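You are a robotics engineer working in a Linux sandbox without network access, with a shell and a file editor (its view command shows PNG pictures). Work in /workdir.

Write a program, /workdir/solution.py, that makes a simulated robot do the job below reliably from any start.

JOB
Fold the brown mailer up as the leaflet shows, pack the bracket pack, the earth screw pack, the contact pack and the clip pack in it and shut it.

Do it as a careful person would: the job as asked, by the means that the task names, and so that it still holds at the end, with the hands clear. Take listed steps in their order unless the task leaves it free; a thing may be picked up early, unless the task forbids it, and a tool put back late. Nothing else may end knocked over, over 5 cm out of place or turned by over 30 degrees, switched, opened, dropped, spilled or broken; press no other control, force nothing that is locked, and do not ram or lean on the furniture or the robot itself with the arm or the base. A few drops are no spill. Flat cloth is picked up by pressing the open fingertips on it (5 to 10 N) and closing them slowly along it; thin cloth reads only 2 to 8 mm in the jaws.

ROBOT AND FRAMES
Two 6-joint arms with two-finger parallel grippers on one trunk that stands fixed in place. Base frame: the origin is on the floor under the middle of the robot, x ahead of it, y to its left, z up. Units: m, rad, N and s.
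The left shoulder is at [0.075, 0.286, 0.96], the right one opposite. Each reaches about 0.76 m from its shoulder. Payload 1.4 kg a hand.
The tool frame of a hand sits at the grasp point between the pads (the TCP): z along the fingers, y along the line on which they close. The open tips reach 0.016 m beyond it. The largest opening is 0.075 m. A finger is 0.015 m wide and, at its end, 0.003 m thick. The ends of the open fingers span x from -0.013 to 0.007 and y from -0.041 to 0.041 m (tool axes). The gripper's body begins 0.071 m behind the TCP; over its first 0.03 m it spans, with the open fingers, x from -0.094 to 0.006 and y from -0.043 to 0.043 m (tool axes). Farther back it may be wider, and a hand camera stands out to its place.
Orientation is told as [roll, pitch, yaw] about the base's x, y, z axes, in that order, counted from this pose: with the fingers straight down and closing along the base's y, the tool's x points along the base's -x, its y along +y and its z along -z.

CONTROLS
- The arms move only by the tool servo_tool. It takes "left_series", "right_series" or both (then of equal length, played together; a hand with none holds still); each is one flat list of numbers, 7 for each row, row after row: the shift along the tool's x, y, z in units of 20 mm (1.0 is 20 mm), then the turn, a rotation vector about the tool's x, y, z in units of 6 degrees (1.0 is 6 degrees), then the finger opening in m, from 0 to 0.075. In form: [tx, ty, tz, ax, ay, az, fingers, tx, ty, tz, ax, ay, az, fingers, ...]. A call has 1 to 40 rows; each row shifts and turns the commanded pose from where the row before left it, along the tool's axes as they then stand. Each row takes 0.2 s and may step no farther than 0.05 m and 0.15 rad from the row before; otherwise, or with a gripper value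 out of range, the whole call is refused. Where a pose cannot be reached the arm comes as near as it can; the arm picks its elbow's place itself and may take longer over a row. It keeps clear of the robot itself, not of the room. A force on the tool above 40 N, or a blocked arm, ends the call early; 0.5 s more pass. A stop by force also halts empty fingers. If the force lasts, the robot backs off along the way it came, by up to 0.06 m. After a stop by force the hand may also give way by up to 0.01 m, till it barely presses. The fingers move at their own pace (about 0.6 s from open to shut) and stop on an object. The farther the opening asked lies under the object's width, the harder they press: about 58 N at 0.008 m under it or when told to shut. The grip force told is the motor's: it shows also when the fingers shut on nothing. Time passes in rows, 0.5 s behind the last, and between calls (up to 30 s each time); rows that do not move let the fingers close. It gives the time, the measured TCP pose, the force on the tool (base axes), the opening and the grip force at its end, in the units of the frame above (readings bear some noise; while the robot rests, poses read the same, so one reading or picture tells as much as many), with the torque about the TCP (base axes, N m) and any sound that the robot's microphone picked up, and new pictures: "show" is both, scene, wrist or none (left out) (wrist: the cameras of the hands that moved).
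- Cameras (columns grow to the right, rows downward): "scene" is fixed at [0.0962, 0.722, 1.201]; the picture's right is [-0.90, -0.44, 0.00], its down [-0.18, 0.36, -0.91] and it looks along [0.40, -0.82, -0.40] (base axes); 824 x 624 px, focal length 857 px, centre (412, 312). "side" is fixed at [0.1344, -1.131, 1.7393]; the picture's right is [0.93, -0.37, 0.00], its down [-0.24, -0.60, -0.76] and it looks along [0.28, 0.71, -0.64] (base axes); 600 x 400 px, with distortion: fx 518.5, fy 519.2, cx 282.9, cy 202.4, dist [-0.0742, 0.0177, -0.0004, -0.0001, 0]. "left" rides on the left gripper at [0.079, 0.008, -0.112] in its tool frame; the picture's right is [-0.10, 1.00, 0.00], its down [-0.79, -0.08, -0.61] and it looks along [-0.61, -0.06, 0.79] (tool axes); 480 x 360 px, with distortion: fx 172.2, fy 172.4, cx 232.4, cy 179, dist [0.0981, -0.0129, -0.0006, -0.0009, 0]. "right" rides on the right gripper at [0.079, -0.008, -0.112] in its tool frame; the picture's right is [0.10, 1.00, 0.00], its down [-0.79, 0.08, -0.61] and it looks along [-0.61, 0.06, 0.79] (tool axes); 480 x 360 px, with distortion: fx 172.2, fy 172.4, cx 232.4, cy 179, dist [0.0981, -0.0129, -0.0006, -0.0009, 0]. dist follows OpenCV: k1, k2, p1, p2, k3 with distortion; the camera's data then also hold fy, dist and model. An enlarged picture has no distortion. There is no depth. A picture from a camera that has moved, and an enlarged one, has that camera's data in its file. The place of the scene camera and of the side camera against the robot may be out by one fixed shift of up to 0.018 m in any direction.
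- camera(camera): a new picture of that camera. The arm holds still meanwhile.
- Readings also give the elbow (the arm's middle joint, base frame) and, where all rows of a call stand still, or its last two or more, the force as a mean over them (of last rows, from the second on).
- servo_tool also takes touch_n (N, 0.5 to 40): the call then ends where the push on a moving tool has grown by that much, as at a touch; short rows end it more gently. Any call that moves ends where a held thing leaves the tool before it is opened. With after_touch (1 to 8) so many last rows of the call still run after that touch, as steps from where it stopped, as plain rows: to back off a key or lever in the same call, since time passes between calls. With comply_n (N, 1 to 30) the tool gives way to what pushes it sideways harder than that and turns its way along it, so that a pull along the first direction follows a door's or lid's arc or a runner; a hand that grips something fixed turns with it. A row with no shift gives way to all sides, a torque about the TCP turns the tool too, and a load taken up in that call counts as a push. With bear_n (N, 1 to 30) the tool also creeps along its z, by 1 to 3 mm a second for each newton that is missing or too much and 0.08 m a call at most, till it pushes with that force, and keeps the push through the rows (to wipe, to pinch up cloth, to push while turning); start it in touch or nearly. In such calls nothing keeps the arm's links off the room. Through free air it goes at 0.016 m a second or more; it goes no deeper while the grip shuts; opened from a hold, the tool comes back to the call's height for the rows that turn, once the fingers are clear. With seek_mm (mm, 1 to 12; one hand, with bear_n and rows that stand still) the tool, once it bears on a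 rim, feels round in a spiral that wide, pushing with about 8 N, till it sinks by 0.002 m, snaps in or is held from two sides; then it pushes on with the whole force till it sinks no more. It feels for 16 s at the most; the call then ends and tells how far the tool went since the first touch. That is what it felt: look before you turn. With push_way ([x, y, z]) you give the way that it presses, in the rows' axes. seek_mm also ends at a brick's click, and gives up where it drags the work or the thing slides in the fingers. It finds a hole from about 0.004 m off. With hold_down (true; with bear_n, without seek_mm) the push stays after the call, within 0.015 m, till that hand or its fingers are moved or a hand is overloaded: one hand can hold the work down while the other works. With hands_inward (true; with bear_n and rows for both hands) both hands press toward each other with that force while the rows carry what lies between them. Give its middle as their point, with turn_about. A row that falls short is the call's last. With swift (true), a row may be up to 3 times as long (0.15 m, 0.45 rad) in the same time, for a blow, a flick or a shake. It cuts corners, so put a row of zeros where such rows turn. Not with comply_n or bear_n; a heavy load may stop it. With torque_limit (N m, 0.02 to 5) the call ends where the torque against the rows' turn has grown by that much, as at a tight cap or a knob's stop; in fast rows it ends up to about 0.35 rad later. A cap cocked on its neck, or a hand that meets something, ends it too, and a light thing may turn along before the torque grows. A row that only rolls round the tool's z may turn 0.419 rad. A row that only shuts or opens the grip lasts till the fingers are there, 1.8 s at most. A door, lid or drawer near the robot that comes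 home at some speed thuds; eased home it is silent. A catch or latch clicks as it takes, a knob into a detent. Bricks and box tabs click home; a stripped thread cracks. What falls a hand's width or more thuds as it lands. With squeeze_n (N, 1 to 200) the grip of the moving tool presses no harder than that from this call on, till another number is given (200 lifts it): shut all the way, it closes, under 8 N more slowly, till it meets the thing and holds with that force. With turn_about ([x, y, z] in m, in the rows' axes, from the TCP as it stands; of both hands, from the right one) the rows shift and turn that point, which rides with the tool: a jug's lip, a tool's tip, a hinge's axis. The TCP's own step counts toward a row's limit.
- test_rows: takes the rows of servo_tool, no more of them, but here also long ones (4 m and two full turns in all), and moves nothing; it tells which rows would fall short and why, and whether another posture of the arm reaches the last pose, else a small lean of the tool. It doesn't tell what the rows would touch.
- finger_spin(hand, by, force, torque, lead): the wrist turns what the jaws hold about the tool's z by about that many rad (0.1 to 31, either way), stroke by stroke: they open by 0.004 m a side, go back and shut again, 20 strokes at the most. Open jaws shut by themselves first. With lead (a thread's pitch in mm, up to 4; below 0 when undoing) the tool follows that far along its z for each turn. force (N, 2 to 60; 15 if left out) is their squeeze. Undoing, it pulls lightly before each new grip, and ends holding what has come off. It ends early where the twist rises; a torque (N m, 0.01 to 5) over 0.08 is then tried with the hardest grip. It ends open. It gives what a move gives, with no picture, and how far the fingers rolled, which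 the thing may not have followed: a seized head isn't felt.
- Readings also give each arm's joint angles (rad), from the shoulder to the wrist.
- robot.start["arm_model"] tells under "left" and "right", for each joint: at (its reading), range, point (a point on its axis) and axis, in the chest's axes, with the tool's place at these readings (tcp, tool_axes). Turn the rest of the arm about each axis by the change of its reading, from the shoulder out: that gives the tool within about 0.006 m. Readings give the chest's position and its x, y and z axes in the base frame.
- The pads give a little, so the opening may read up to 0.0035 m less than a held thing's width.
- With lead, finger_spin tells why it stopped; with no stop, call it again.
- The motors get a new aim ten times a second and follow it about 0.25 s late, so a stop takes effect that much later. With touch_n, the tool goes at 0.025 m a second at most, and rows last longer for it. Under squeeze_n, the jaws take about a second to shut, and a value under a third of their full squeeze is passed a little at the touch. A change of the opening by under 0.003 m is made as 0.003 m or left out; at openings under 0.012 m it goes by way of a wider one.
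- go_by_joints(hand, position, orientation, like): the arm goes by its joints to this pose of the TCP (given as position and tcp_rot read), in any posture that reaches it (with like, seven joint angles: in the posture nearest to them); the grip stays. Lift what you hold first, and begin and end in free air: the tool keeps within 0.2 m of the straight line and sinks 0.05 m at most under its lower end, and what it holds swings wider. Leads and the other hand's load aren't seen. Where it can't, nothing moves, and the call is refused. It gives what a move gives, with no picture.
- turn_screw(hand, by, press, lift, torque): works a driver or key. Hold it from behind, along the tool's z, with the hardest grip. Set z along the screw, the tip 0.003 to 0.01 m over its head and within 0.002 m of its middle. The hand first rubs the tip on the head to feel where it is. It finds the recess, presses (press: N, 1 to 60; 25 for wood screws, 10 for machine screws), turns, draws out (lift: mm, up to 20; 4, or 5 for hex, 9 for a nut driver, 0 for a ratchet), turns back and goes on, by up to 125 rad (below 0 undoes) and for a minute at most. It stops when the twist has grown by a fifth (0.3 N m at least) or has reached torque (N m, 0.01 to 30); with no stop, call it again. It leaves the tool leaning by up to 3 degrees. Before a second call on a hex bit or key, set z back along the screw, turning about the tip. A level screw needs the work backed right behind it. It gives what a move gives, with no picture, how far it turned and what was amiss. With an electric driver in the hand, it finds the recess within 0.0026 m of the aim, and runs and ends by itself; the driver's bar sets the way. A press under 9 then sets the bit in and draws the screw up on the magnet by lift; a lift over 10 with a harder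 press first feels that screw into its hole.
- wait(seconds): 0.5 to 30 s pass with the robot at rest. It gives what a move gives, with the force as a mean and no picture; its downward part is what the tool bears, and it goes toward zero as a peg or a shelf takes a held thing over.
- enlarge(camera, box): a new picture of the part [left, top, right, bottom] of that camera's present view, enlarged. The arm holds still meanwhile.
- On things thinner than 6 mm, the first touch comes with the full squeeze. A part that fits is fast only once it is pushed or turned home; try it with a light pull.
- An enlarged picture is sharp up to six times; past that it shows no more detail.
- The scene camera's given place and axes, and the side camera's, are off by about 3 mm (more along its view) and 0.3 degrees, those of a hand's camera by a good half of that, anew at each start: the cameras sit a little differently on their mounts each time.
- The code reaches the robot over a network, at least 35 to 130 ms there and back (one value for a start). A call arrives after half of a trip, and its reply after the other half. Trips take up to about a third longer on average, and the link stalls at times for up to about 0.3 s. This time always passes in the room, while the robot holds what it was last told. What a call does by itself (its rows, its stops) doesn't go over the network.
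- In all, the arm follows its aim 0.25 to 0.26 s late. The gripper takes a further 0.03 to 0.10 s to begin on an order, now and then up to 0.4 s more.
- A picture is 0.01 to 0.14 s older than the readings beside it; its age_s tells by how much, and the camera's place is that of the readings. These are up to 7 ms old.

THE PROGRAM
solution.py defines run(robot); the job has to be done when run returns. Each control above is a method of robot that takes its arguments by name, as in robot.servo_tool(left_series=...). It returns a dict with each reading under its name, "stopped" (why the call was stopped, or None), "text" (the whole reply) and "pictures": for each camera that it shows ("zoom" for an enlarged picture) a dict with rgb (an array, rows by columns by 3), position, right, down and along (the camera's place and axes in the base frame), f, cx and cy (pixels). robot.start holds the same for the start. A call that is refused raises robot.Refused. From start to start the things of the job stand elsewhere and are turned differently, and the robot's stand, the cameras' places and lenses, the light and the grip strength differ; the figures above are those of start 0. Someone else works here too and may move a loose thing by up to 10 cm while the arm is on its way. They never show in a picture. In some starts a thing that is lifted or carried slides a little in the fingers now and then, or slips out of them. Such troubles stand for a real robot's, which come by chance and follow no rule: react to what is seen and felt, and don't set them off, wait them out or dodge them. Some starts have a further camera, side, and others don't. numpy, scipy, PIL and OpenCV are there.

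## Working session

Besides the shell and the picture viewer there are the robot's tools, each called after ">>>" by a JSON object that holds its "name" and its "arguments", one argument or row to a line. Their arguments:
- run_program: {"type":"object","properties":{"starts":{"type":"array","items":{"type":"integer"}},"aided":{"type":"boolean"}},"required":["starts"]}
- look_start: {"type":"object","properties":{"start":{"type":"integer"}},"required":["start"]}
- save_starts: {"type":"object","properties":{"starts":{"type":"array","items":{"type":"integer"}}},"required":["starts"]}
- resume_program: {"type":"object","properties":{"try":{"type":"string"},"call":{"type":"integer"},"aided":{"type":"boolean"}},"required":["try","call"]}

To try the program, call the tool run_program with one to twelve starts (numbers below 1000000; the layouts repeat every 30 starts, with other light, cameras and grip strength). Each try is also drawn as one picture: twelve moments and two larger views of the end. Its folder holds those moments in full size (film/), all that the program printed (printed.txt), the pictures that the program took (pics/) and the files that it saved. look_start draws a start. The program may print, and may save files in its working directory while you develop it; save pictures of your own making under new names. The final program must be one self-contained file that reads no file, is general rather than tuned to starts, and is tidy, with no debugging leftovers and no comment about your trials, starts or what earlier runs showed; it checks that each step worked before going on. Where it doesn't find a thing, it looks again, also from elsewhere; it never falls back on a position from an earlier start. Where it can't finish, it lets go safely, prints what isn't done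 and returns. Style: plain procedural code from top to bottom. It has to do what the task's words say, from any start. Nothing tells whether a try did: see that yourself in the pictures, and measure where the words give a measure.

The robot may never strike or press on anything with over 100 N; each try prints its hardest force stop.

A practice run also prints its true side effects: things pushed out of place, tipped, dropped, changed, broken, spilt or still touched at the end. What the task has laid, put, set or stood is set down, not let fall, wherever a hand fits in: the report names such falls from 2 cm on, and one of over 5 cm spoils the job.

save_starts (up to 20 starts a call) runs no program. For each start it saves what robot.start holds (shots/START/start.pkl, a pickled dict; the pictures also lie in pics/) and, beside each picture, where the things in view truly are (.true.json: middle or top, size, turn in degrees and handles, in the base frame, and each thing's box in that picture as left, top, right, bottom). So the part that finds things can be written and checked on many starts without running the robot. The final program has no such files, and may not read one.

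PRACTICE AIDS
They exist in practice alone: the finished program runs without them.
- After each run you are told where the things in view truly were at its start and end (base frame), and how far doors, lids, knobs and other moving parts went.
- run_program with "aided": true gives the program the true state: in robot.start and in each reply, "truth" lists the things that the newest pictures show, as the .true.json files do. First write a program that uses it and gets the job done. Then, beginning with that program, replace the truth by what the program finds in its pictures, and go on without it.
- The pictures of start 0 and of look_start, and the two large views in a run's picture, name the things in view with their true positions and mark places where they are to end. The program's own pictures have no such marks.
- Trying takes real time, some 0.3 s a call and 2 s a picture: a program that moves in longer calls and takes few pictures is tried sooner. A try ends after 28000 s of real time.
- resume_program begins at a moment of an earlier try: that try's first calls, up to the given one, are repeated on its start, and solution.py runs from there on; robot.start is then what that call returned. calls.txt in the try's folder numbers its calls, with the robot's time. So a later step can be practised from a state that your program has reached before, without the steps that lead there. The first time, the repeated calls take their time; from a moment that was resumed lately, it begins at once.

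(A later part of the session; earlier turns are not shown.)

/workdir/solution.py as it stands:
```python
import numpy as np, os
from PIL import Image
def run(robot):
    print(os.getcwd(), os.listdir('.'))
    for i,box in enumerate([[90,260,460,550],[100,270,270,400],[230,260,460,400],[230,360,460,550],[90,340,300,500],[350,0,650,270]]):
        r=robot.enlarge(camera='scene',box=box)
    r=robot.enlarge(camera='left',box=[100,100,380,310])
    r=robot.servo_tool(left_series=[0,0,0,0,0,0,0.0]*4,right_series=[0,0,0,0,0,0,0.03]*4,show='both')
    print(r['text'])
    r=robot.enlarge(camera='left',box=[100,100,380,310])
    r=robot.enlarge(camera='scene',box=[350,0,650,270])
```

View /tmp/l.png

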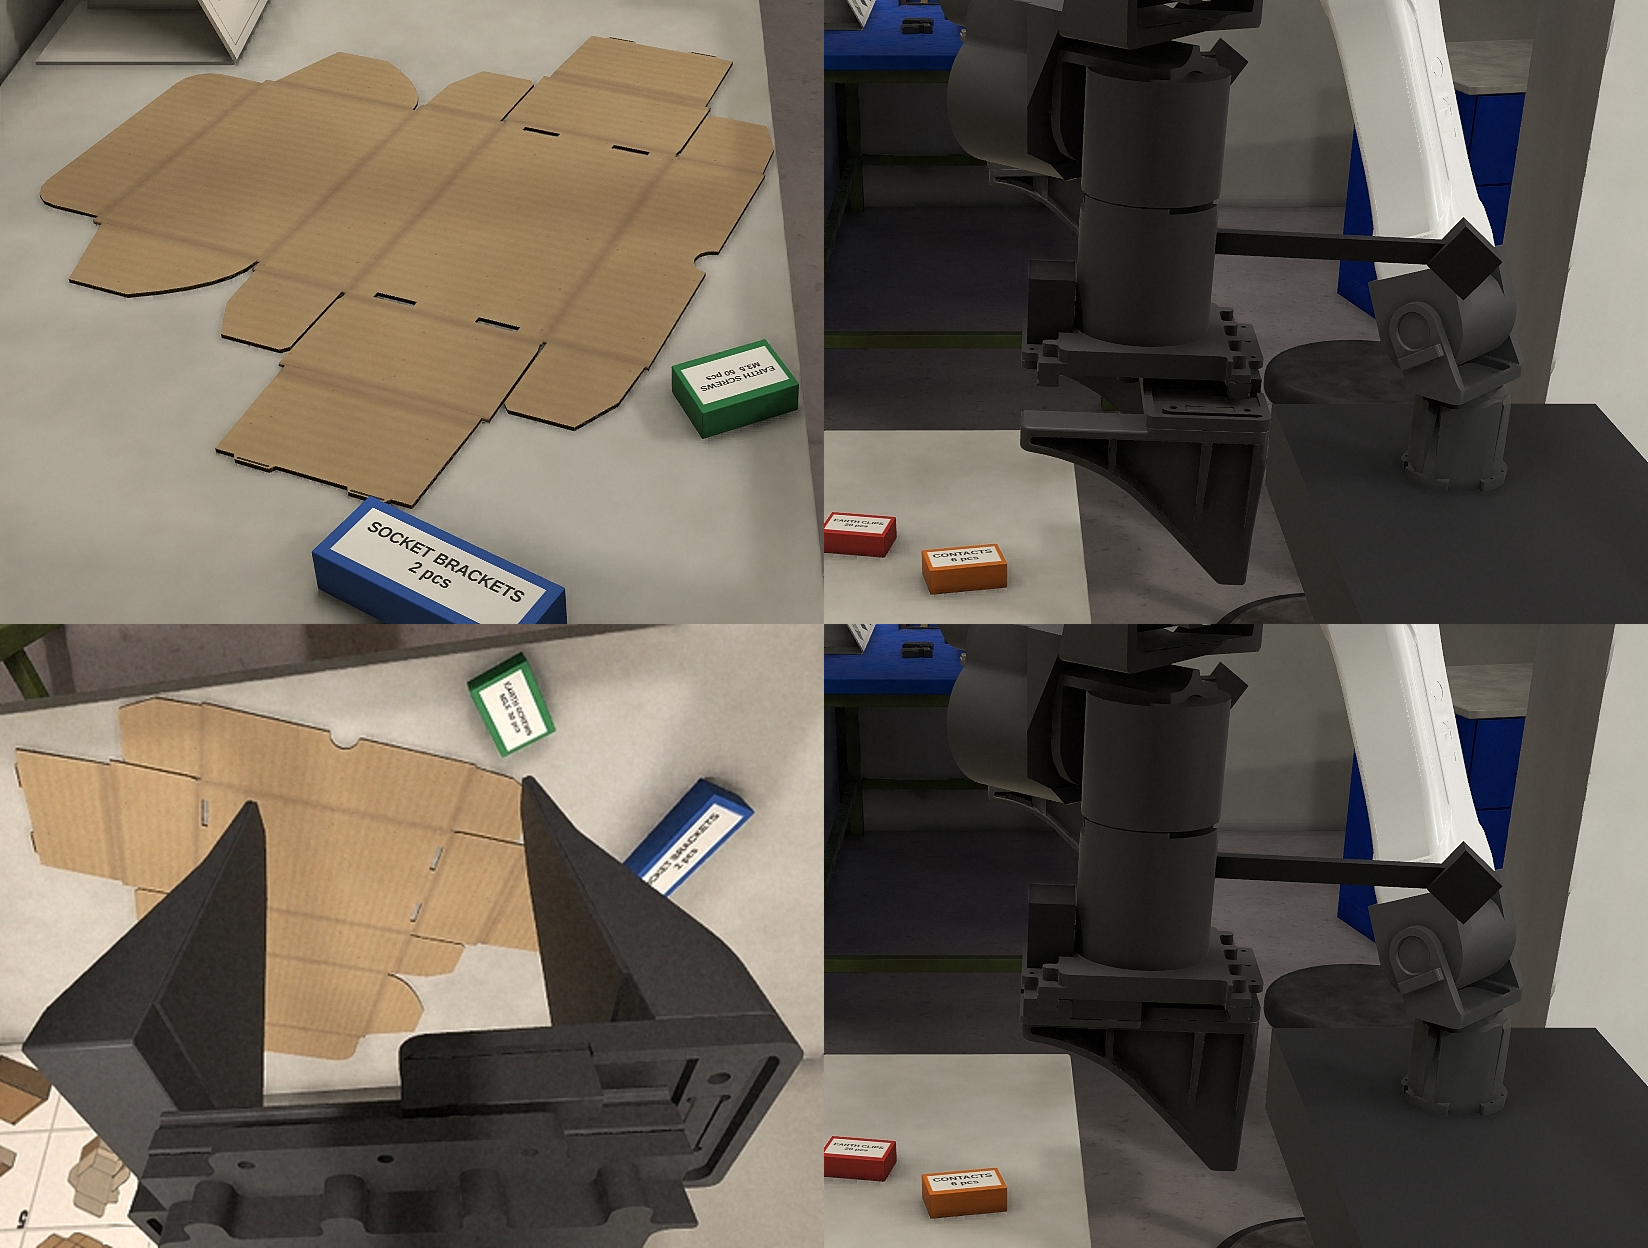

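```bash
cd /workdir; mkdir -p dev; cat > dev/rect.py <<'E'
import json,numpy as np,cv2
from PIL import Image
def load(p):
    c=json.load(open(p+'.json')); c['rgb']=np.array(Image.open(p+'.png').convert('RGB')); return c
def proj(c,P):
    d=np.asarray(P)-np.array(c['position'])
    x=d@np.array(c['right']);y=d@np.array(c['down']);z=d@np.array(c['along'])
    x=x/z;y=y/z
    if c.get('dist') is not None:
        k1,k2,p1,p2,k3=c['dist'];r=x*x+y*y;g=1+k1*r+k2*r*r+k3*r**3
        x,y=x*g+2*p1*x*y+p2*(r+2*x*x),y*g+p1*(r+2*y*y)+2*p2*x*y
    return np.stack([c['f']*x+c['cx'],c.get('fy',c['f'])*y+c['cy']],-1)
if __name__=='__main__':
    c=load('runs/004_start12/pics/001_zoom')
    # homography from hand-picked slot centres etc. is refined below by symmetry
    S=3
    xs=np.arange(340*S,-160*S,-1)/S/1000; ys=np.arange(280*S,-280*S,-1)/S/1000
    X,Y=np.meshgrid(xs,ys,indexing='ij')
    a=np.radians(-21.2);R=np.array([[np.cos(a),-np.sin(a)],[np.sin(a),np.cos(a)]])
    P=np.stack([X,Y],-1)@R.T+[.462,-.042]
    P=np.concatenate([P,np.full(X.shape+(1,),.7428)],-1)
    uv=proj(c,P).astype(np.float32)
    im=cv2.remap(c['rgb'],uv[...,0],uv[...,1],cv2.INTER_CUBIC)
    for x in range(-150,340,50):
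        r=(340-x)*S; cv2.line(im,(0,r),(im.shape[1],r),(0,0,255),1); cv2.putText(im,str(x),(2,r-2),0,.6,(0,0,255),1)
    for y in range(-250,280,50):
        r=(280-y)*S; cv2.line(im,(r,0),(r,im.shape[0]),(0,0,255),1); cv2.putText(im,str(y),(r+2,15),0,.6,(0,0,255),1)
    Image.fromarray(im).save('/tmp/r.png')
E
python3 dev/rect.py
```

```text
(no output)
```

View /tmp/r.png

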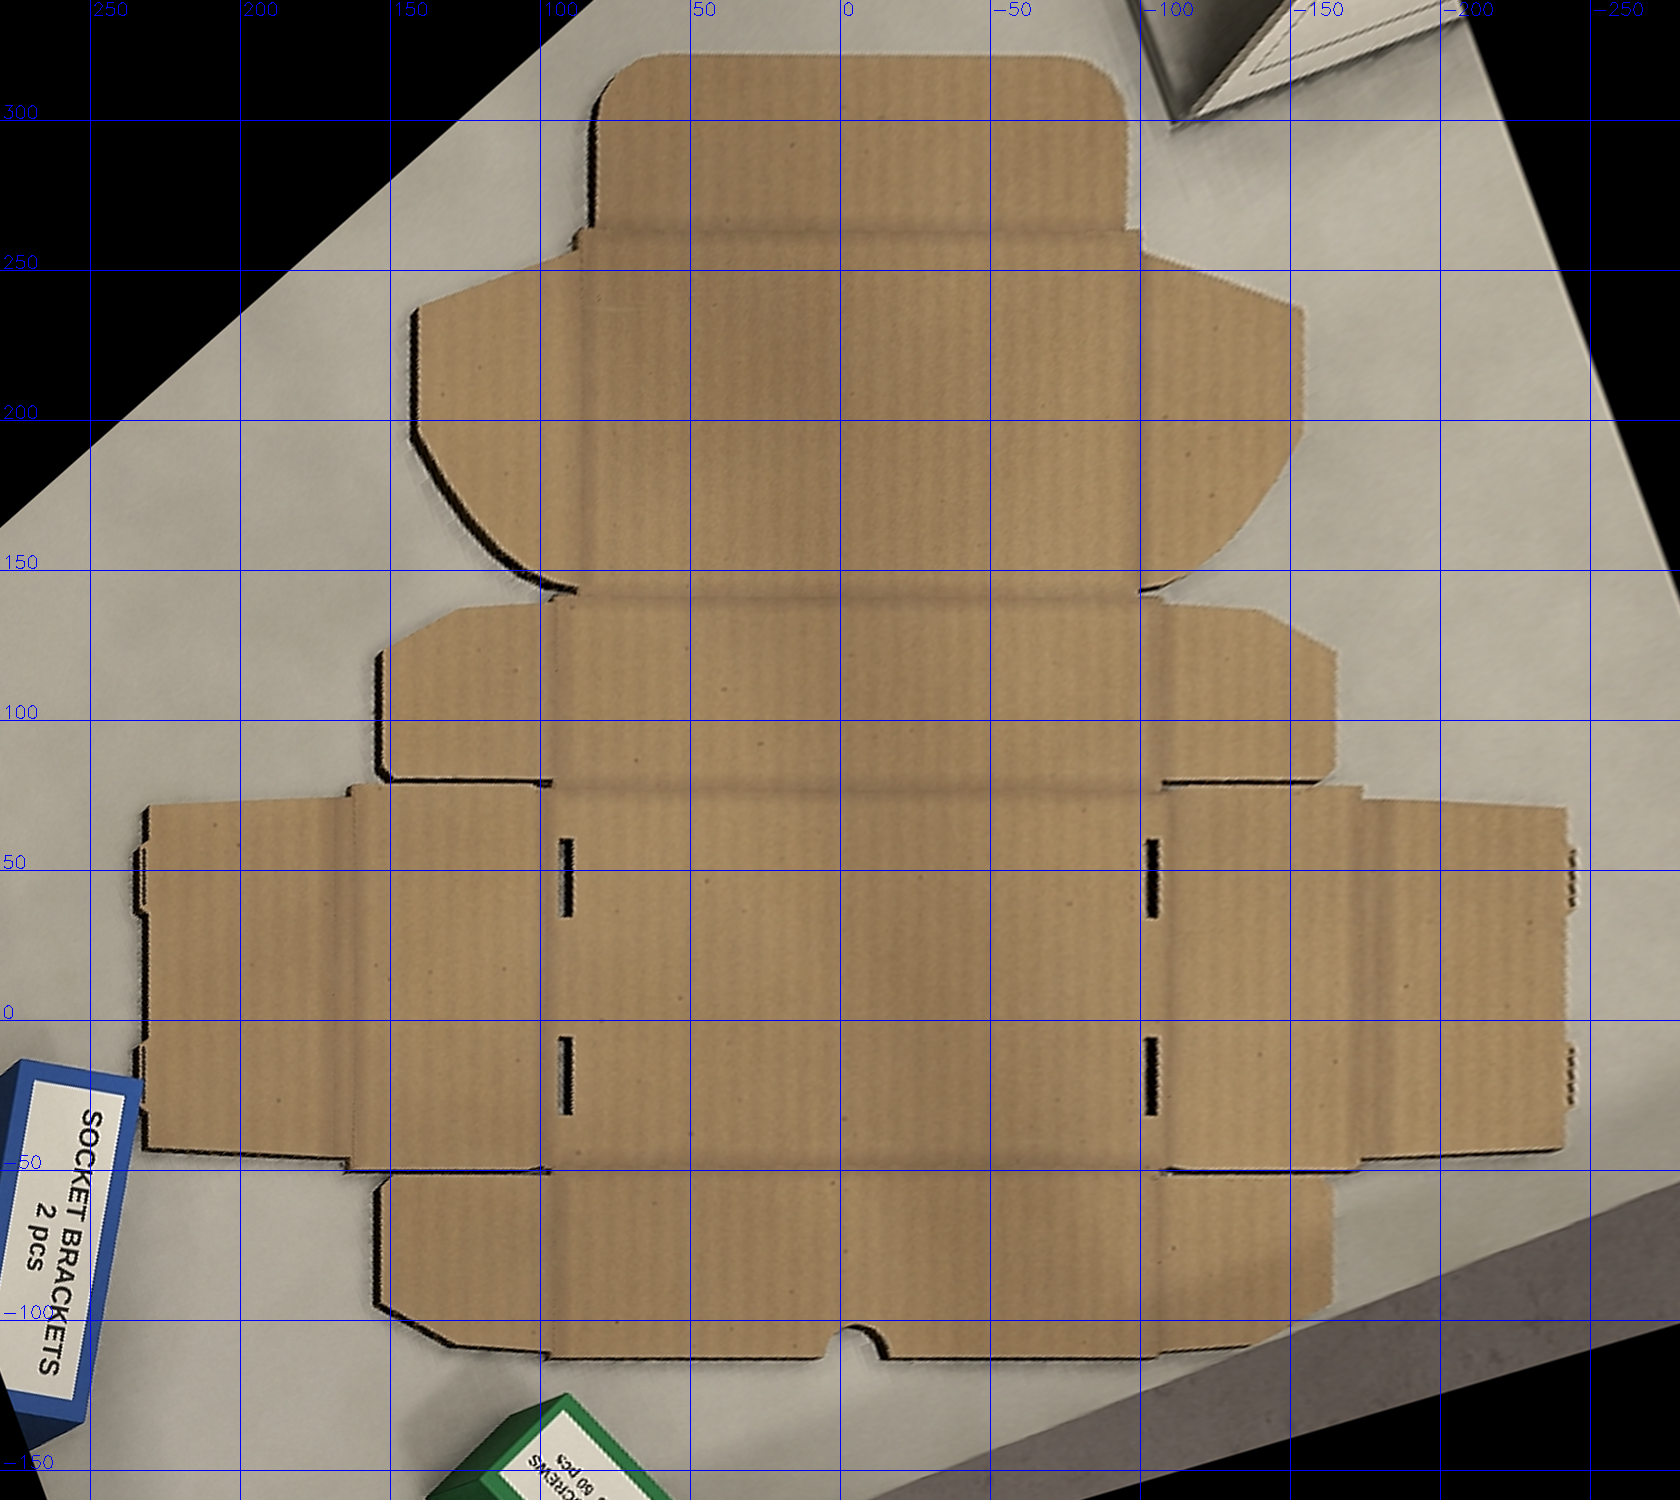

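```bash
cd /workdir; cat > dev/base.py <<'E'
import numpy as np, cv2, pickle, os
from scipy.spatial.transform import Rotation as Rot
np.set_printoptions(precision=4, suppress=True, linewidth=160)
DOWN = np.diag([-1.0, 1.0, -1.0])
G = {}
def rx(a): return Rot.from_euler('x', a, degrees=True).as_matrix()
def ry(a): return Rot.from_euler('y', a, degrees=True).as_matrix()
def rz(a): return Rot.from_euler('z', a, degrees=True).as_matrix()
def logr(R): return Rot.from_matrix(R).as_rotvec()
def expr(v): return Rot.from_rotvec(v).as_matrix()
def read(h, r=None):
    r = r or G['last']
    return np.array(r[h+'_position'], float), Rot.from_euler('xyz', r[h+'_tcp_rot']).as_matrix() @ DOWN
def begin(robot):
    G['robot'] = robot; G['last'] = dict(robot.start); G['log'] = [robot.start]
    for h in ('left', 'right'):
        G[h] = list(read(h)) + [robot.start[h+'_gripper_width']]
def call(name, **k):
    r = getattr(G['robot'], name)(**k)
    G['last'].update(r); G['log'].append(r)
    return r
def rows_for(h, path):
    p, R, w = G[h]; out = []
    for q, Q, w in path:
        out += list(R.T @ (q - p) / 0.02) + list(logr(R.T @ Q) / np.radians(6)) + [w]
        p, R = q, Q
    return [float(x) for x in out]
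def line(a, b, step=0.03, turn=0.12, n=1):
    v = logr(a[1].T @ b[1])
    n = max(n, int(np.ceil(max(np.linalg.norm(b[0]-a[0])/step, np.linalg.norm(v)/turn))))
    return [(a[0]+(b[0]-a[0])*i/n, a[1] @ expr(v*i/n), b[2]) for i in range(1, n+1)]
def play(paths, **k):
    n = max(len(p) for p in paths.values())
    paths = {h: p + [p[-1]]*(n-len(p)) for h, p in paths.items()}
    for i in range(0, n, 40):
        r = call('servo_tool', **{h+'_series': rows_for(h, p[i:i+40]) for h, p in paths.items()}, **k)
        for h, p in paths.items(): G[h] = list(p[i:i+40][-1])
        if r['stopped']:
            print('STOPPED', r['stopped'])
            for h in paths: G[h][:2] = read(h)
            break
    return r
def go(h, p, R=None, w=None, step=0.03, turn=0.12, **k):
    b = (np.array(p, float), G[h][1] if R is None else R, G[h][2] if w is None else w)
    return play({h: line(G[h], b, step, turn)}, **k)
def err(h):
    p, R = read(h)
    return np.round(np.r_[(p-G[h][0])*1000, np.degrees(logr(R @ G[h][1].T))], 1)
def dump():
    pickle.dump((G['log'], G.get('extra')), open('log.pkl', 'wb'))
E
cat > dev/e1.py <<'E'
def run(robot):
    begin(robot)
    G['extra']=[]
    go('right',[0.25,-0.5,1.0],DOWN)
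    h='left'
    for i in range(3):
        go(h,G[h][0]); print('still',err(h))
    for d in ([.1,0,0],[0,0,-.1],[0,0,0],[0,0,0],[0,0,0.002],[0,0,0.002],[0,0,0.002],[0,0,0.002],[0,.002,0],[0,.002,0],[0,.002,0],[0,.002,0],[0,-.002,0],[0,-.002,0],[0,-.002,0],[0,-.002,0]):
        r=go(h,G[h][0]+d); print(d,r['t'],err(h),r[h+'_contact_force'])
    rng=np.random.default_rng(0)
    for i in range(26):
        yaw=rng.uniform(-100,40); R=rx(rng.uniform(-30,20))@ry(rng.uniform(-25,25))@rz(yaw)@DOWN
        p=np.array([.40,0.0,.87])+rng.uniform(-1,1,3)*[.09,.12,.05]
        r=go(h,p,R,0.075,show='wrist'); print(i,r['t'],err(h),r[h+'_contact_force'],r[h+'_joint angles'])
        G['extra'].append((len(G['log'])-1,p,R))
    print(r['text'])
    dump()
E
cat dev/base.py dev/e1.py > solution.py
```

```text
(no output)
```

>>> {"name": "run_program", "arguments": {
  "starts": [20],
  "aided": true
}}

```text
start 20: the program ran to its end; ended at 84 s after 46 calls; force stops 0; side effects: none; picture: runs/005_start20/film.png
truly, at the start (base frame, m): brown mailer middle [0.391, 0.021, 0.741], turned -93.0 degrees; bracket pack middle [0.426, 0.355, 0.752], turned -137.0 degrees; brown mailer inside top [0.395, 0.021, 0.743], turned -93.0 degrees; earth screw pack middle [0.582, 0.207, 0.749], turned -159.0 degrees; contact pack middle [0.422, -0.367, 0.75], turned -88.0 degrees; clip pack middle [0.504, -0.269, 0.749], turned 121.0 degrees; brown mailer left front ear middle [0.306, 0.153, 0.741], turned to -0.0 degrees (shut 90.0, open 0.0); brown mailer front wall middle [0.298, 0.026, 0.741], turned to 0.0 degrees (shut 90.0, open 0.0); brown mailer left outer wall middle [0.398, 0.156, 0.741], turned to 0.0 degrees (shut 90.0, open 0.0); brown mailer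 right front ear middle [0.293, -0.101, 0.741], turned to -0.0 degrees (shut 90.0, open 0.0); brown mailer left wall top middle [0.399, 0.191, 0.741], turned to 0.0 degrees (shut 90.0, open 0.0); brown mailer right outer wall middle [0.384, -0.113, 0.741], turned to 0.0 degrees (shut 90.0, open 0.0); brown mailer right wall top middle [0.383, -0.148, 0.741], turned to 0.0 degrees (shut 90.0, open 0.0); brown mailer left inner wall middle [0.401, 0.225, 0.741], turned to 0.0 degrees (shut 90.0, open 0.0); brown mailer right inner wall middle [0.381, -0.182, 0.741], turned to 0.0 degrees (shut 90.0, open 0.0); brown mailer left back ear middle [0.489, 0.144, 0.741], turned to 0.0 degrees (shut 90.0, open 0.0)
truly, at the end (base frame, m): brown mailer middle [0.391, 0.021, 0.741], turned -93.0 degrees; bracket pack middle [0.426, 0.355, 0.752], turned -137.0 degrees; brown mailer inside top [0.395, 0.021, 0.743], turned -93.0 degrees; earth screw pack middle [0.582, 0.207, 0.749], turned -159.0 degrees; contact pack middle [0.422, -0.367, 0.75], turned -88.0 degrees; clip pack middle [0.504, -0.269, 0.749], turned 121.0 degrees; brown mailer front wall middle [0.298, 0.026, 0.741], turned to 0.0 degrees (shut 90.0, open 0.0); brown mailer back wall middle [0.484, 0.017, 0.741], turned to -0.0 degrees (shut 90.0, open 0.0); brown mailer left front ear middle [0.306, 0.153, 0.741], turned to -0.0 degrees (shut 90.0, open 0.0); brown mailer left outer wall middle [0.398, 0.156, 0.741], turned to 0.0 degrees (shut 90.0, open 0.0); brown mailer right front ear middle [0.293, -0.101, 0.741], turned to -0.0 degrees (shut 90.0, open 0.0); brown mailer right outer wall middle [0.384, -0.113, 0.741], turned to 0.0 degrees (shut 90.0, open 0.0); brown mailer left wall top middle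 [0.399, 0.191, 0.741], turned to 0.0 degrees (shut 90.0, open 0.0); brown mailer right wall top middle [0.383, -0.148, 0.741], turned to 0.0 degrees (shut 90.0, open 0.0); brown mailer left back ear middle [0.489, 0.144, 0.741], turned to 0.0 degrees (shut 90.0, open 0.0); brown mailer right back ear middle [0.476, -0.11, 0.741], turned to 0.0 degrees (shut 90.0, open 0.0)
truly, parts that move: brown mailer left front ear turns from 90 (shut) to 0 (open) degrees: -0 at the start, -0 to -0 on the way, -0 at the end; brown mailer front wall turns from 90 (shut) to 0 (open) degrees: 0 at the start, 0 to 0 on the way, 0 at the end; brown mailer left outer wall turns from 90 (shut) to 0 (open) degrees: 0 at the start, 0 to 0 on the way, 0 at the end; brown mailer right front ear turns from 90 (shut) to 0 (open) degrees: -0 at the start, -0 to -0 on the way, -0 at the end; brown mailer left wall top turns from 90 (shut) to 0 (open) degrees: 0 at the start, 0 to 0 on the way, 0 at the end; brown mailer right outer wall turns from 90 (shut) to 0 (open) degrees: 0 at the start, 0 to 0 on the way, 0 at the end; brown mailer right wall top turns from 90 (shut) to 0 (open) degrees: 0 at the start, 0 to 0 on the way, 0 at the end; brown mailer left inner wall turns from 90 (shut) to 0 (open) degrees: 0 at the start, 0 to 0 on the way, 0 at the end
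 [-61.3  32.  -53.5  -3.5 -18.6 -10.3] [-0.1, 5.9, -0.6] [1.148, 0.398, 0.0, 1.955, 0.764, 2.087, -0.264]
12 47.3 [-62.6  22.2 -27.8  -1.2 -21.2 -13.7] [-3.4, 4.9, -0.1] [0.963, 0.506, 0.0, 1.607, 0.984, 2.063, 0.101]
13 50.1 [-69.4  26.  -38.    2.4 -17.5 -14.2] [4.5, -4.0, 0.5] [0.681, 0.503, 0.0, 1.672, 0.887, 1.564, 0.981]
14 52.5 [-100.6   29.2   -6.3   -5.8  -18.8    9.3] [-5.9, 7.6, -1.3] [0.862, 1.136, 0.0, 0.44, 1.487, 1.679, 0.307]
15 55.6 [-144.9   31.4  -36.    -1.7  -14.7    5.5] [2.3, -4.0, -0.1] [0.777, 0.012, 0.0, 2.293, 0.567, 2.258, 1.278]
16 59.6 [-89.9  30.  -17.   -4.4 -21.5   9.7] [-6.2, 7.1, 0.2] [0.808, 1.004, 0.0, 0.997, 1.299, 1.693, -0.298]
17 63.0 [-116.5   20.8  -48.1   -3.2  -16.3    5.9] [2.6, -3.8, -0.9] [1.03, 0.48, 0.0, 1.695, 0.962, 2.098, 1.365]
18 66.5 [-70.6  -0.5 -32.9  -6.  -25.5  30.3] [0.6, 0.4, 3.0] [1.093, 0.48, 0.0, 2.068, 0.506, 1.873, -0.009]
19 70.1 [-99.4   7.4 -52.2  -3.  -24.3  26.3] [2.3, -3.3, -2.5] [0.716, 0.237, 0.0, 2.534, 0.164, 1.506, 1.241]
20 72.5 [-51.3  58.2  20.   -6.9 -26.3  31.4] [-3.9, 3.4, -0.1] [0.709, 0.497, 0.0, 1.679, 0.618, 1.445, 0.276]
21 75.8 [-95.5  21.7 -26.   -5.  -23.1  27.1] [2.2, -2.9, -1.0] [1.108, -0.009, 0.0, 2.663, -0.099, 2.238, 1.829]
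22 77.2 [-125.6   30.   -31.1   -6.2  -25.9   30.1] [-1.6, -0.6, -3.5] [0.956, -0.129, 0.0, 2.559, 0.379, 2.128, 1.644]
23 78.8 [-116.    48.9   -7.8   -4.1  -25.    29.7] [-1.7, -1.8, 2.9] [0.511, -0.073, 0.0, 2.7, 0.007, 1.667, 1.562]
24 82.0 [-109.7   75.3   16.6   -9.   -23.9   31.2] [-2.4, 5.5, -0.7] [0.944, 0.499, 0.0, 1.529, 1.087, 2.32, 0.784]
25 84.2 [-81.2  76.4   6.9  -3.2 -24.5  31.1] [3.0, -5.1, -1.2] [1.082, 0.4, 0.0, 1.894, 0.447, 2.337, -0.22]
t: 84.2
left_position: [0.3463, 0.0221, 0.8972]
left_tcp_rot: [0.817, -0.244, -1.246]
left_contact_force: [3.0, -5.1, -1.2]
left_wrist_torque: [0.05, -0.01, 0.08]
left_gripper_width: 0.075
left_grasp_force: 0.1
left_joint angles: [1.082, 0.4, 0.0, 1.894, 0.447, 2.337, -0.22]
left_elbow: [0.1181, 0.1918, 1.203]
right_position: [0.2498, -0.5014, 0.9999]
right_tcp_rot: [-0.014, -0.007, -0.007]
right_contact_force: [-0.7, 1.3, -0.9]
right_wrist_torque: [-0.03, -0.02, -0.04]
right_gripper_width: 0.075
right_grasp_force: 0.1
right_joint angles: [-0.709, 0.129, 0.0, 1.607, 1.391, 1.576, -0.702]
right_elbow: [0.101, -0.335, 1.222]
left joints allow a turn about the tool's z of: [1.745, -2.443]
chest position: [-0.0, -0.0, 0.9599]
chest axes: [[1.0, 0.0, 0.0], [0.0, 1.0, 0.0], [0.0, 0.0, 1.0]]
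```

```bash
cd /workdir; head -34 runs/005_start20/printed.txt
```

```text
still [ 0.2  0.1  0.  -0.  -0.1  0.1]
still [ 0.2  0.1  0.  -0.  -0.1  0.1]
still [ 0.2  0.   0.  -0.  -0.1  0.1]
[0.1, 0, 0] 7.1 [ 4.3 -4.6  3.2 -1.  -2.5  0.7] [-7.2, 2.3, -3.8]
[0, 0, -0.1] 8.5 [-4.3 -0.5 13.8  0.3  0.1  0.2] [0.1, -0.7, 2.4]
[0, 0, 0] 9.3 [-0.2 -2.4 12.7 -0.2 -0.9  0.2] [-0.2, -1.4, 1.9]
[0, 0, 0] 10.2 [-0.2 -2.3 12.6 -0.2 -0.9  0.2] [-0.8, 0.1, 2.8]
[0, 0, 0.002] 11.0 [-0.3 -2.2 10.5 -0.2 -0.8  0.2] [-2.5, -0.8, 0.8]
[0, 0, 0.002] 11.8 [-0.3 -2.1  8.5 -0.1 -0.8  0.2] [-1.8, 0.8, 0.7]
[0, 0, 0.002] 12.6 [-0.4 -2.1  6.6 -0.1 -0.8  0.3] [-2.4, 0.4, 0.5]
[0, 0, 0.002] 13.4 [-0.6 -1.9  4.6 -0.1 -0.8  0.3] [-2.9, 0.9, 0.5]
[0, 0.002, 0] 14.2 [-0.4 -3.7  5.1 -0.1 -0.8  0.2] [-0.5, -1.0, 0.7]
[0, 0.002, 0] 15.0 [ 0.3 -4.1  4.9 -0.1 -0.8  0.2] [-0.6, -0.4, 0.5]
[0, 0.002, 0] 15.9 [ 1.2 -4.4  4.7 -0.1 -0.8  0.2] [1.7, -1.4, 1.0]
[0, 0.002, 0] 16.7 [ 1.6 -4.2  4.1 -0.  -0.7  0.2] [1.7, -1.7, 1.8]
[0, -0.002, 0] 17.5 [ 1.5 -2.1  4.1 -0.  -0.6  0.2] [2.8, -3.0, 0.6]
[0, -0.002, 0] 18.3 [ 1.2 -0.5  4.  -0.  -0.6  0.1] [0.3, 0.4, 0.8]
[0, -0.002, 0] 19.1 [ 0.6  0.5  4.2 -0.  -0.6  0. ] [-1.3, 0.4, 0.7]
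[0, -0.002, 0] 20.0 [ 0.3  2.   4.2 -0.  -0.6 -0.1] [-3.5, 2.7, -0.7]
0 21.6 [-5.7  3.3 -3.5  1.   2.8 -1.1] [3.5, -1.6, 1.1] [0.672, 0.019, 0.0, 2.124, 0.559, 1.585, 0.522]
1 23.6 [  3.2 -14.4   6.2  -4.4  -4.7   0.9] [-8.1, 3.1, -0.5] [0.51, 1.255, 0.0, 0.454, 1.414, 1.623, 0.267]
2 25.6 [-15.3   7.7  -8.6   2.2   0.6  -1.6] [5.4, -1.6, -1.7] [0.351, 0.51, 0.0, 1.796, 0.906, 1.075, 0.611]
3 28.9 [-14.3   3.1  -8.2  -0.5   2.4   1.5] [3.6, -4.9, 0.6] [0.883, 0.269, 0.0, 1.955, 0.564, 1.766, -0.101]
4 31.1 [-51.2  -0.4   1.2  -0.3 -22.3 -12.7] [-8.3, 5.2, -2.3] [0.545, 1.052, 0.0, 0.625, 1.473, 1.428, 0.01]
5 33.1 [-67.4  18.  -31.5   1.7 -13.7 -14. ] [4.3, -3.6, -2.2] [0.738, 0.415, 0.0, 2.059, 0.117, 1.709, 0.387]
6 35.3 [-42.9  17.1 -33.6  -3.3 -20.7  -9.6] [-5.4, 6.3, -0.6] [0.819, 0.857, 0.0, 1.292, 1.14, 1.721, 0.19]
7 37.2 [-79.6  18.1 -19.5   3.  -17.2 -12.4] [5.6, -5.5, 0.2] [0.817, 0.658, 0.0, 1.426, 0.656, 1.66, 0.26]
8 40.0 [-32.6  27.8 -47.8   0.2 -15.9 -10. ] [2.0, -3.7, -2.1] [0.812, 0.646, 0.0, 1.887, 0.728, 1.763, -0.836]
9 42.2 [-62.3  20.6  -3.5   1.5 -19.1 -12.7] [-2.9, 4.1, 1.2] [0.81, 0.642, 0.0, 1.651, 0.365, 1.491, -0.375]
10 43.5 [-78.7  19.5 -34.7   0.7 -16.2 -14.6] [2.7, -3.8, 0.2] [0.944, 0.33, 0.0, 2.098, 0.028, 1.723, -0.119]
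11 45.7 [-61.3  32.  -53.5  -3.5 -18.6 -10.3] [-0.1, 5.9, -0.6] [1.148, 0.398, 0.0, 1.955, 0.764, 2.087, -0.264]
12 47.3 [-62.6  22.2 -27.8  -1.2 -21.2 -13.7] [-3.4, 4.9, -0.1] [0.963, 0.506, 0.0, 1.607, 0.984, 2.063, 0.101]
13 50.1 [-69.4  26.  -38.    2.4 -17.5 -14.2] [4.5, -4.0, 0.5] [0.681, 0.503, 0.0, 1.672, 0.887, 1.564, 0.981]
14 52.5 [-100.6   29.2   -6.3   -5.8  -18.8    9.3] [-5.9, 7.6, -1.3] [0.862, 1.136, 0.0, 0.44, 1.487, 1.679, 0.307]
```

```bash
cd /workdir; cat > dev/kin.py <<'E'
JOINTS = [0, 1, 3, 4, 5, 6]
ARM = {}
def load_arms(start):
    chest = np.array(start['chest position'])
    for h in ('left', 'right'):
        m = start['arm_model'][h]
        axis = np.array(m['axis'])[JOINTS]
        u, _, v = np.linalg.svd(np.array(m['tool_axes']).T)
        ARM[h] = dict(at=np.array(m['at'])[JOINTS], range=np.array(m['range'])[JOINTS],
                      point=np.array(m['point'])[JOINTS] + chest, axis=axis / np.linalg.norm(axis, axis=1)[:, None],
                      tcp=np.array(m['tcp']) + chest, R=u @ v)
def expr(v):
    return cv2.Rodrigues(np.asarray(v, float))[0]
def fk(h, q, more=False):
    a = ARM[h]; R = np.eye(3); t = np.zeros(3); ax = []; pt = []
    for w, c, d in zip(a['axis'], a['point'], q - a['at']):
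        ax.append(R @ w); pt.append(R @ c + t)
        Q = expr(w * d); t = t + R @ (c - Q @ c); R = R @ Q
    p = R @ a['tcp'] + t
    if more:
        ax, pt = np.array(ax), np.array(pt)
        return p, R @ a['R'], np.vstack([np.cross(ax, p - pt).T, ax.T]), pt
    return p, R @ a['R']
def ik(h, p, R, q):
    q = np.array(q, float); lo, hi = ARM[h]['range'].T
    for _ in range(60):
        p0, R0, J, _ = fk(h, q, True)
        e = np.r_[p - p0, 0.2 * logr(R @ R0.T)]
        if np.linalg.norm(e) < 2e-5: break
        J[3:] *= 0.2
        d = np.linalg.solve(J.T @ J + 1e-5 * np.eye(6), J.T @ e)
        q = np.clip(q + d / max(1, np.abs(d).max() / 0.3), lo, hi)
    return q, np.linalg.norm(e)
def joints(h, r=None):
    return np.array((r or G['last'])[h + '_joint angles'])[JOINTS]
E
cat > /tmp/t.py <<'E'
exec(open('dev/base.py').read()); exec(open('dev/kin.py').read())
log,ex=pickle.load(open('runs/005_start20/log.pkl','rb'))
load_arms(log[0])
for h in ('left','right'):
    p,R,J,pt=fk(h,np.zeros(6),True); print(h,p,R,pt,J[3:].T,sep='\n')
for r in log[1::4]:
    p,R=read('left',r); q=joints('left',r); p2,R2=fk('left',q)
    print((p2-p)*1000,np.degrees(logr(R2@R.T)))
for i,p,R in ex[:5]:
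    r=log[i]; q=joints('left',r); qc,e=ik('left',p,R,q); J=fk('left',q,True)[2]
    print(qc-q,e,J.T@np.r_[r['left_contact_force'],r['left_wrist_torque']], np.sign(q-joints('left',log[i-1])))
print(log[ex[4][0]]['text'])
print(log[ex[4][0]].keys())
E
python3 /tmp/t.py; python3 -c "
from PIL import Image
import glob
f=sorted(glob.glob('runs/005_start20/pics/*left.png'))[1:13]
M=Image.new('RGB',(480*4,360*3))
for i,n in enumerate(f): M.paste(Image.open(n),((i%4)*480,(i//4)*360))
M.save('/tmp/l.png')"
```

```text
left
[0.064  0.1337 1.5431]
[[ 1.      0.      0.    ]
 [ 0.     -0.0001 -1.    ]
 [-0.      1.     -0.0001]]
[[ 0.06    0.3     0.919 ]
 [ 0.08    0.2999  0.9599]
 [ 0.08    0.3     1.2239]
 [ 0.0199  0.3     1.4689]
 [-0.0195  0.3     1.543 ]
 [ 0.0199  0.2648  1.543 ]]
[[ 0.      0.     -1.    ]
 [-0.0001  1.      0.    ]
 [-0.0001  1.      0.    ]
 [-0.0001  1.      0.    ]
 [-1.     -0.0001  0.    ]
 [-0.0001  1.      0.    ]]
right
[ 0.0639 -0.1338  1.5428]
[[ 1.     -0.0001 -0.0001]
 [ 0.0001  0.0001  1.    ]
 [-0.0001 -1.      0.0001]]
[[ 0.06   -0.3     0.919 ]
 [ 0.08   -0.3     0.9599]
 [ 0.08   -0.3     1.2239]
 [ 0.02   -0.3     1.4689]
 [-0.0195 -0.3001  1.5428]
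 [ 0.02   -0.2648  1.5428]]
[[ 0.      0.      1.    ]
 [-0.0001  1.      0.    ]
 [-0.0001  1.     -0.    ]
 [-0.0001  1.     -0.    ]
 [ 1.      0.0001 -0.    ]
 [-0.0001  1.      0.    ]]
[-0.0239  0.0795 -0.2761] [-0.0426  0.0742 -0.0504]
[ 0.2103 -0.6824  0.3704] [-0.1225 -0.101  -0.0687]
[-0.1998 -0.2734  0.2453] [ 0.0453 -0.0345 -0.0413]
[-0.1288  0.2503 -0.2912] [-0.0153  0.0668 -0.0443]
[ 0.0003 -0.2255 -0.0081] [-0.0861 -0.1216 -0.1039]
[-0.1246 -0.0936 -0.2261] [-0.0402 -0.0359 -0.072 ]
[-0.2913  0.4036  0.0768] [ 0.0365  0.0351 -0.0584]
[ 0.1687 -0.2329 -0.0377] [0.0826 0.0114 0.0037]
[ 0.1594  0.1936 -0.3611] [ 0.0803 -0.0103  0.0881]
[ 0.1539  0.3208 -0.1209] [0.0118 0.0083 0.0547]
[-0.4231 -0.2656 -0.0865] [-0.0382  0.0136 -0.0695]
[0.3404 0.6584 0.0319] [-0.0045 -0.0616  0.0455]
[ 0.0085 -0.0194  0.0176 -0.0459  0.0277  0.0179] 1.7994279357933753e-07 [-0.2601 -0.4487 -1.429  -0.8596  0.0275 -0.0194] [ 1. -1.  1. -1.  1.  1.]
[-0.0116  0.025   0.      0.0067  0.0287 -0.0262] 0.028055917031719856 [ 0.5987  1.2781  1.8563  1.9515 -0.2867 -0.009 ] [-1.  1. -1.  1.  1. -1.]
[-0.0096  0.0182 -0.0591  0.0076 -0.0332  0.0192] 2.533372808869615e-07 [-0.6528  0.0379 -1.4761 -1.18    0.2869  0.1198] [-1. -1.  1. -1. -1.  1.]
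[-0.0096  0.008  -0.0354 -0.0023  0.0225 -0.0487] 2.8059487693609937e-07 [ 0.3119 -0.6278 -2.1308 -1.3774 -0.1674  0.0364] [ 1. -1.  1. -1.  1. -1.]
[-0.121   0.3634 -0.5901  0.0629 -0.1909  0.0811] 0.09506554430283043 [ 0.2001  1.6905  2.4451  2.2004  0.1913 -0.0578] [-1.  1. -1.  1. -1.  1.]
t: 31.1
left_position: [0.4354, 0.0441, 0.8862]
left_tcp_rot: [-0.143, 0.009, -0.534]
left_contact_force: [-8.3, 5.2, -2.3]
left_wrist_torque: [0.08, -0.08, -0.03]
left_gripper_width: 0.075
left_grasp_force: 0.1
left_joint angles: [0.545, 1.052, 0.0, 0.625, 1.473, 1.428, 0.01]
left_elbow: [0.2731, 0.1711, 1.0911]
left hand out of reach, approached as far as the arm can: row 7 (row 7: joint 4 at its end (1 is at the shoulder); short by 0.006 m and 0.035 rad)
right_position: [0.2488, -0.5009, 0.9996]
right_tcp_rot: [-0.014, -0.005, -0.009]
right_contact_force: [-2.3, 1.6, -1.3]
right_wrist_torque: [-0.06, -0.03, -0.07]
right_gripper_width: 0.075
right_grasp_force: 0.0
right_joint angles: [-0.709, 0.126, 0.0, 1.614, 1.389, 1.578, -0.7]
right_elbow: [0.0999, -0.3339, 1.222]
left joints allow a turn about the tool's z of: [2.094, -2.094]
chest position: [-0.0, -0.0, 0.9599]
chest axes: [[1.0, 0.0, 0.0], [0.0, 1.0, 0.0], [0.0, 0.0, 1.0]]
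dict_keys(['stopped', 'text', 't', 'left_position', 'left_tcp_rot', 'left_contact_force', 'left_wrist_torque', 'left_gripper_width', 'left_grasp_force', 'left_joint angles', 'left_elbow', 'left hand out of reach, approached as far as the arm can', 'right_position', 'right_tcp_rot', 'right_contact_force', 'right_wrist_torque', 'right_gripper_width', 'right_grasp_force', 'right_joint angles', 'right_elbow', "left joints allow a turn about the tool's z of", 'chest position', 'chest axes', 'truth', 'pictures'])
```

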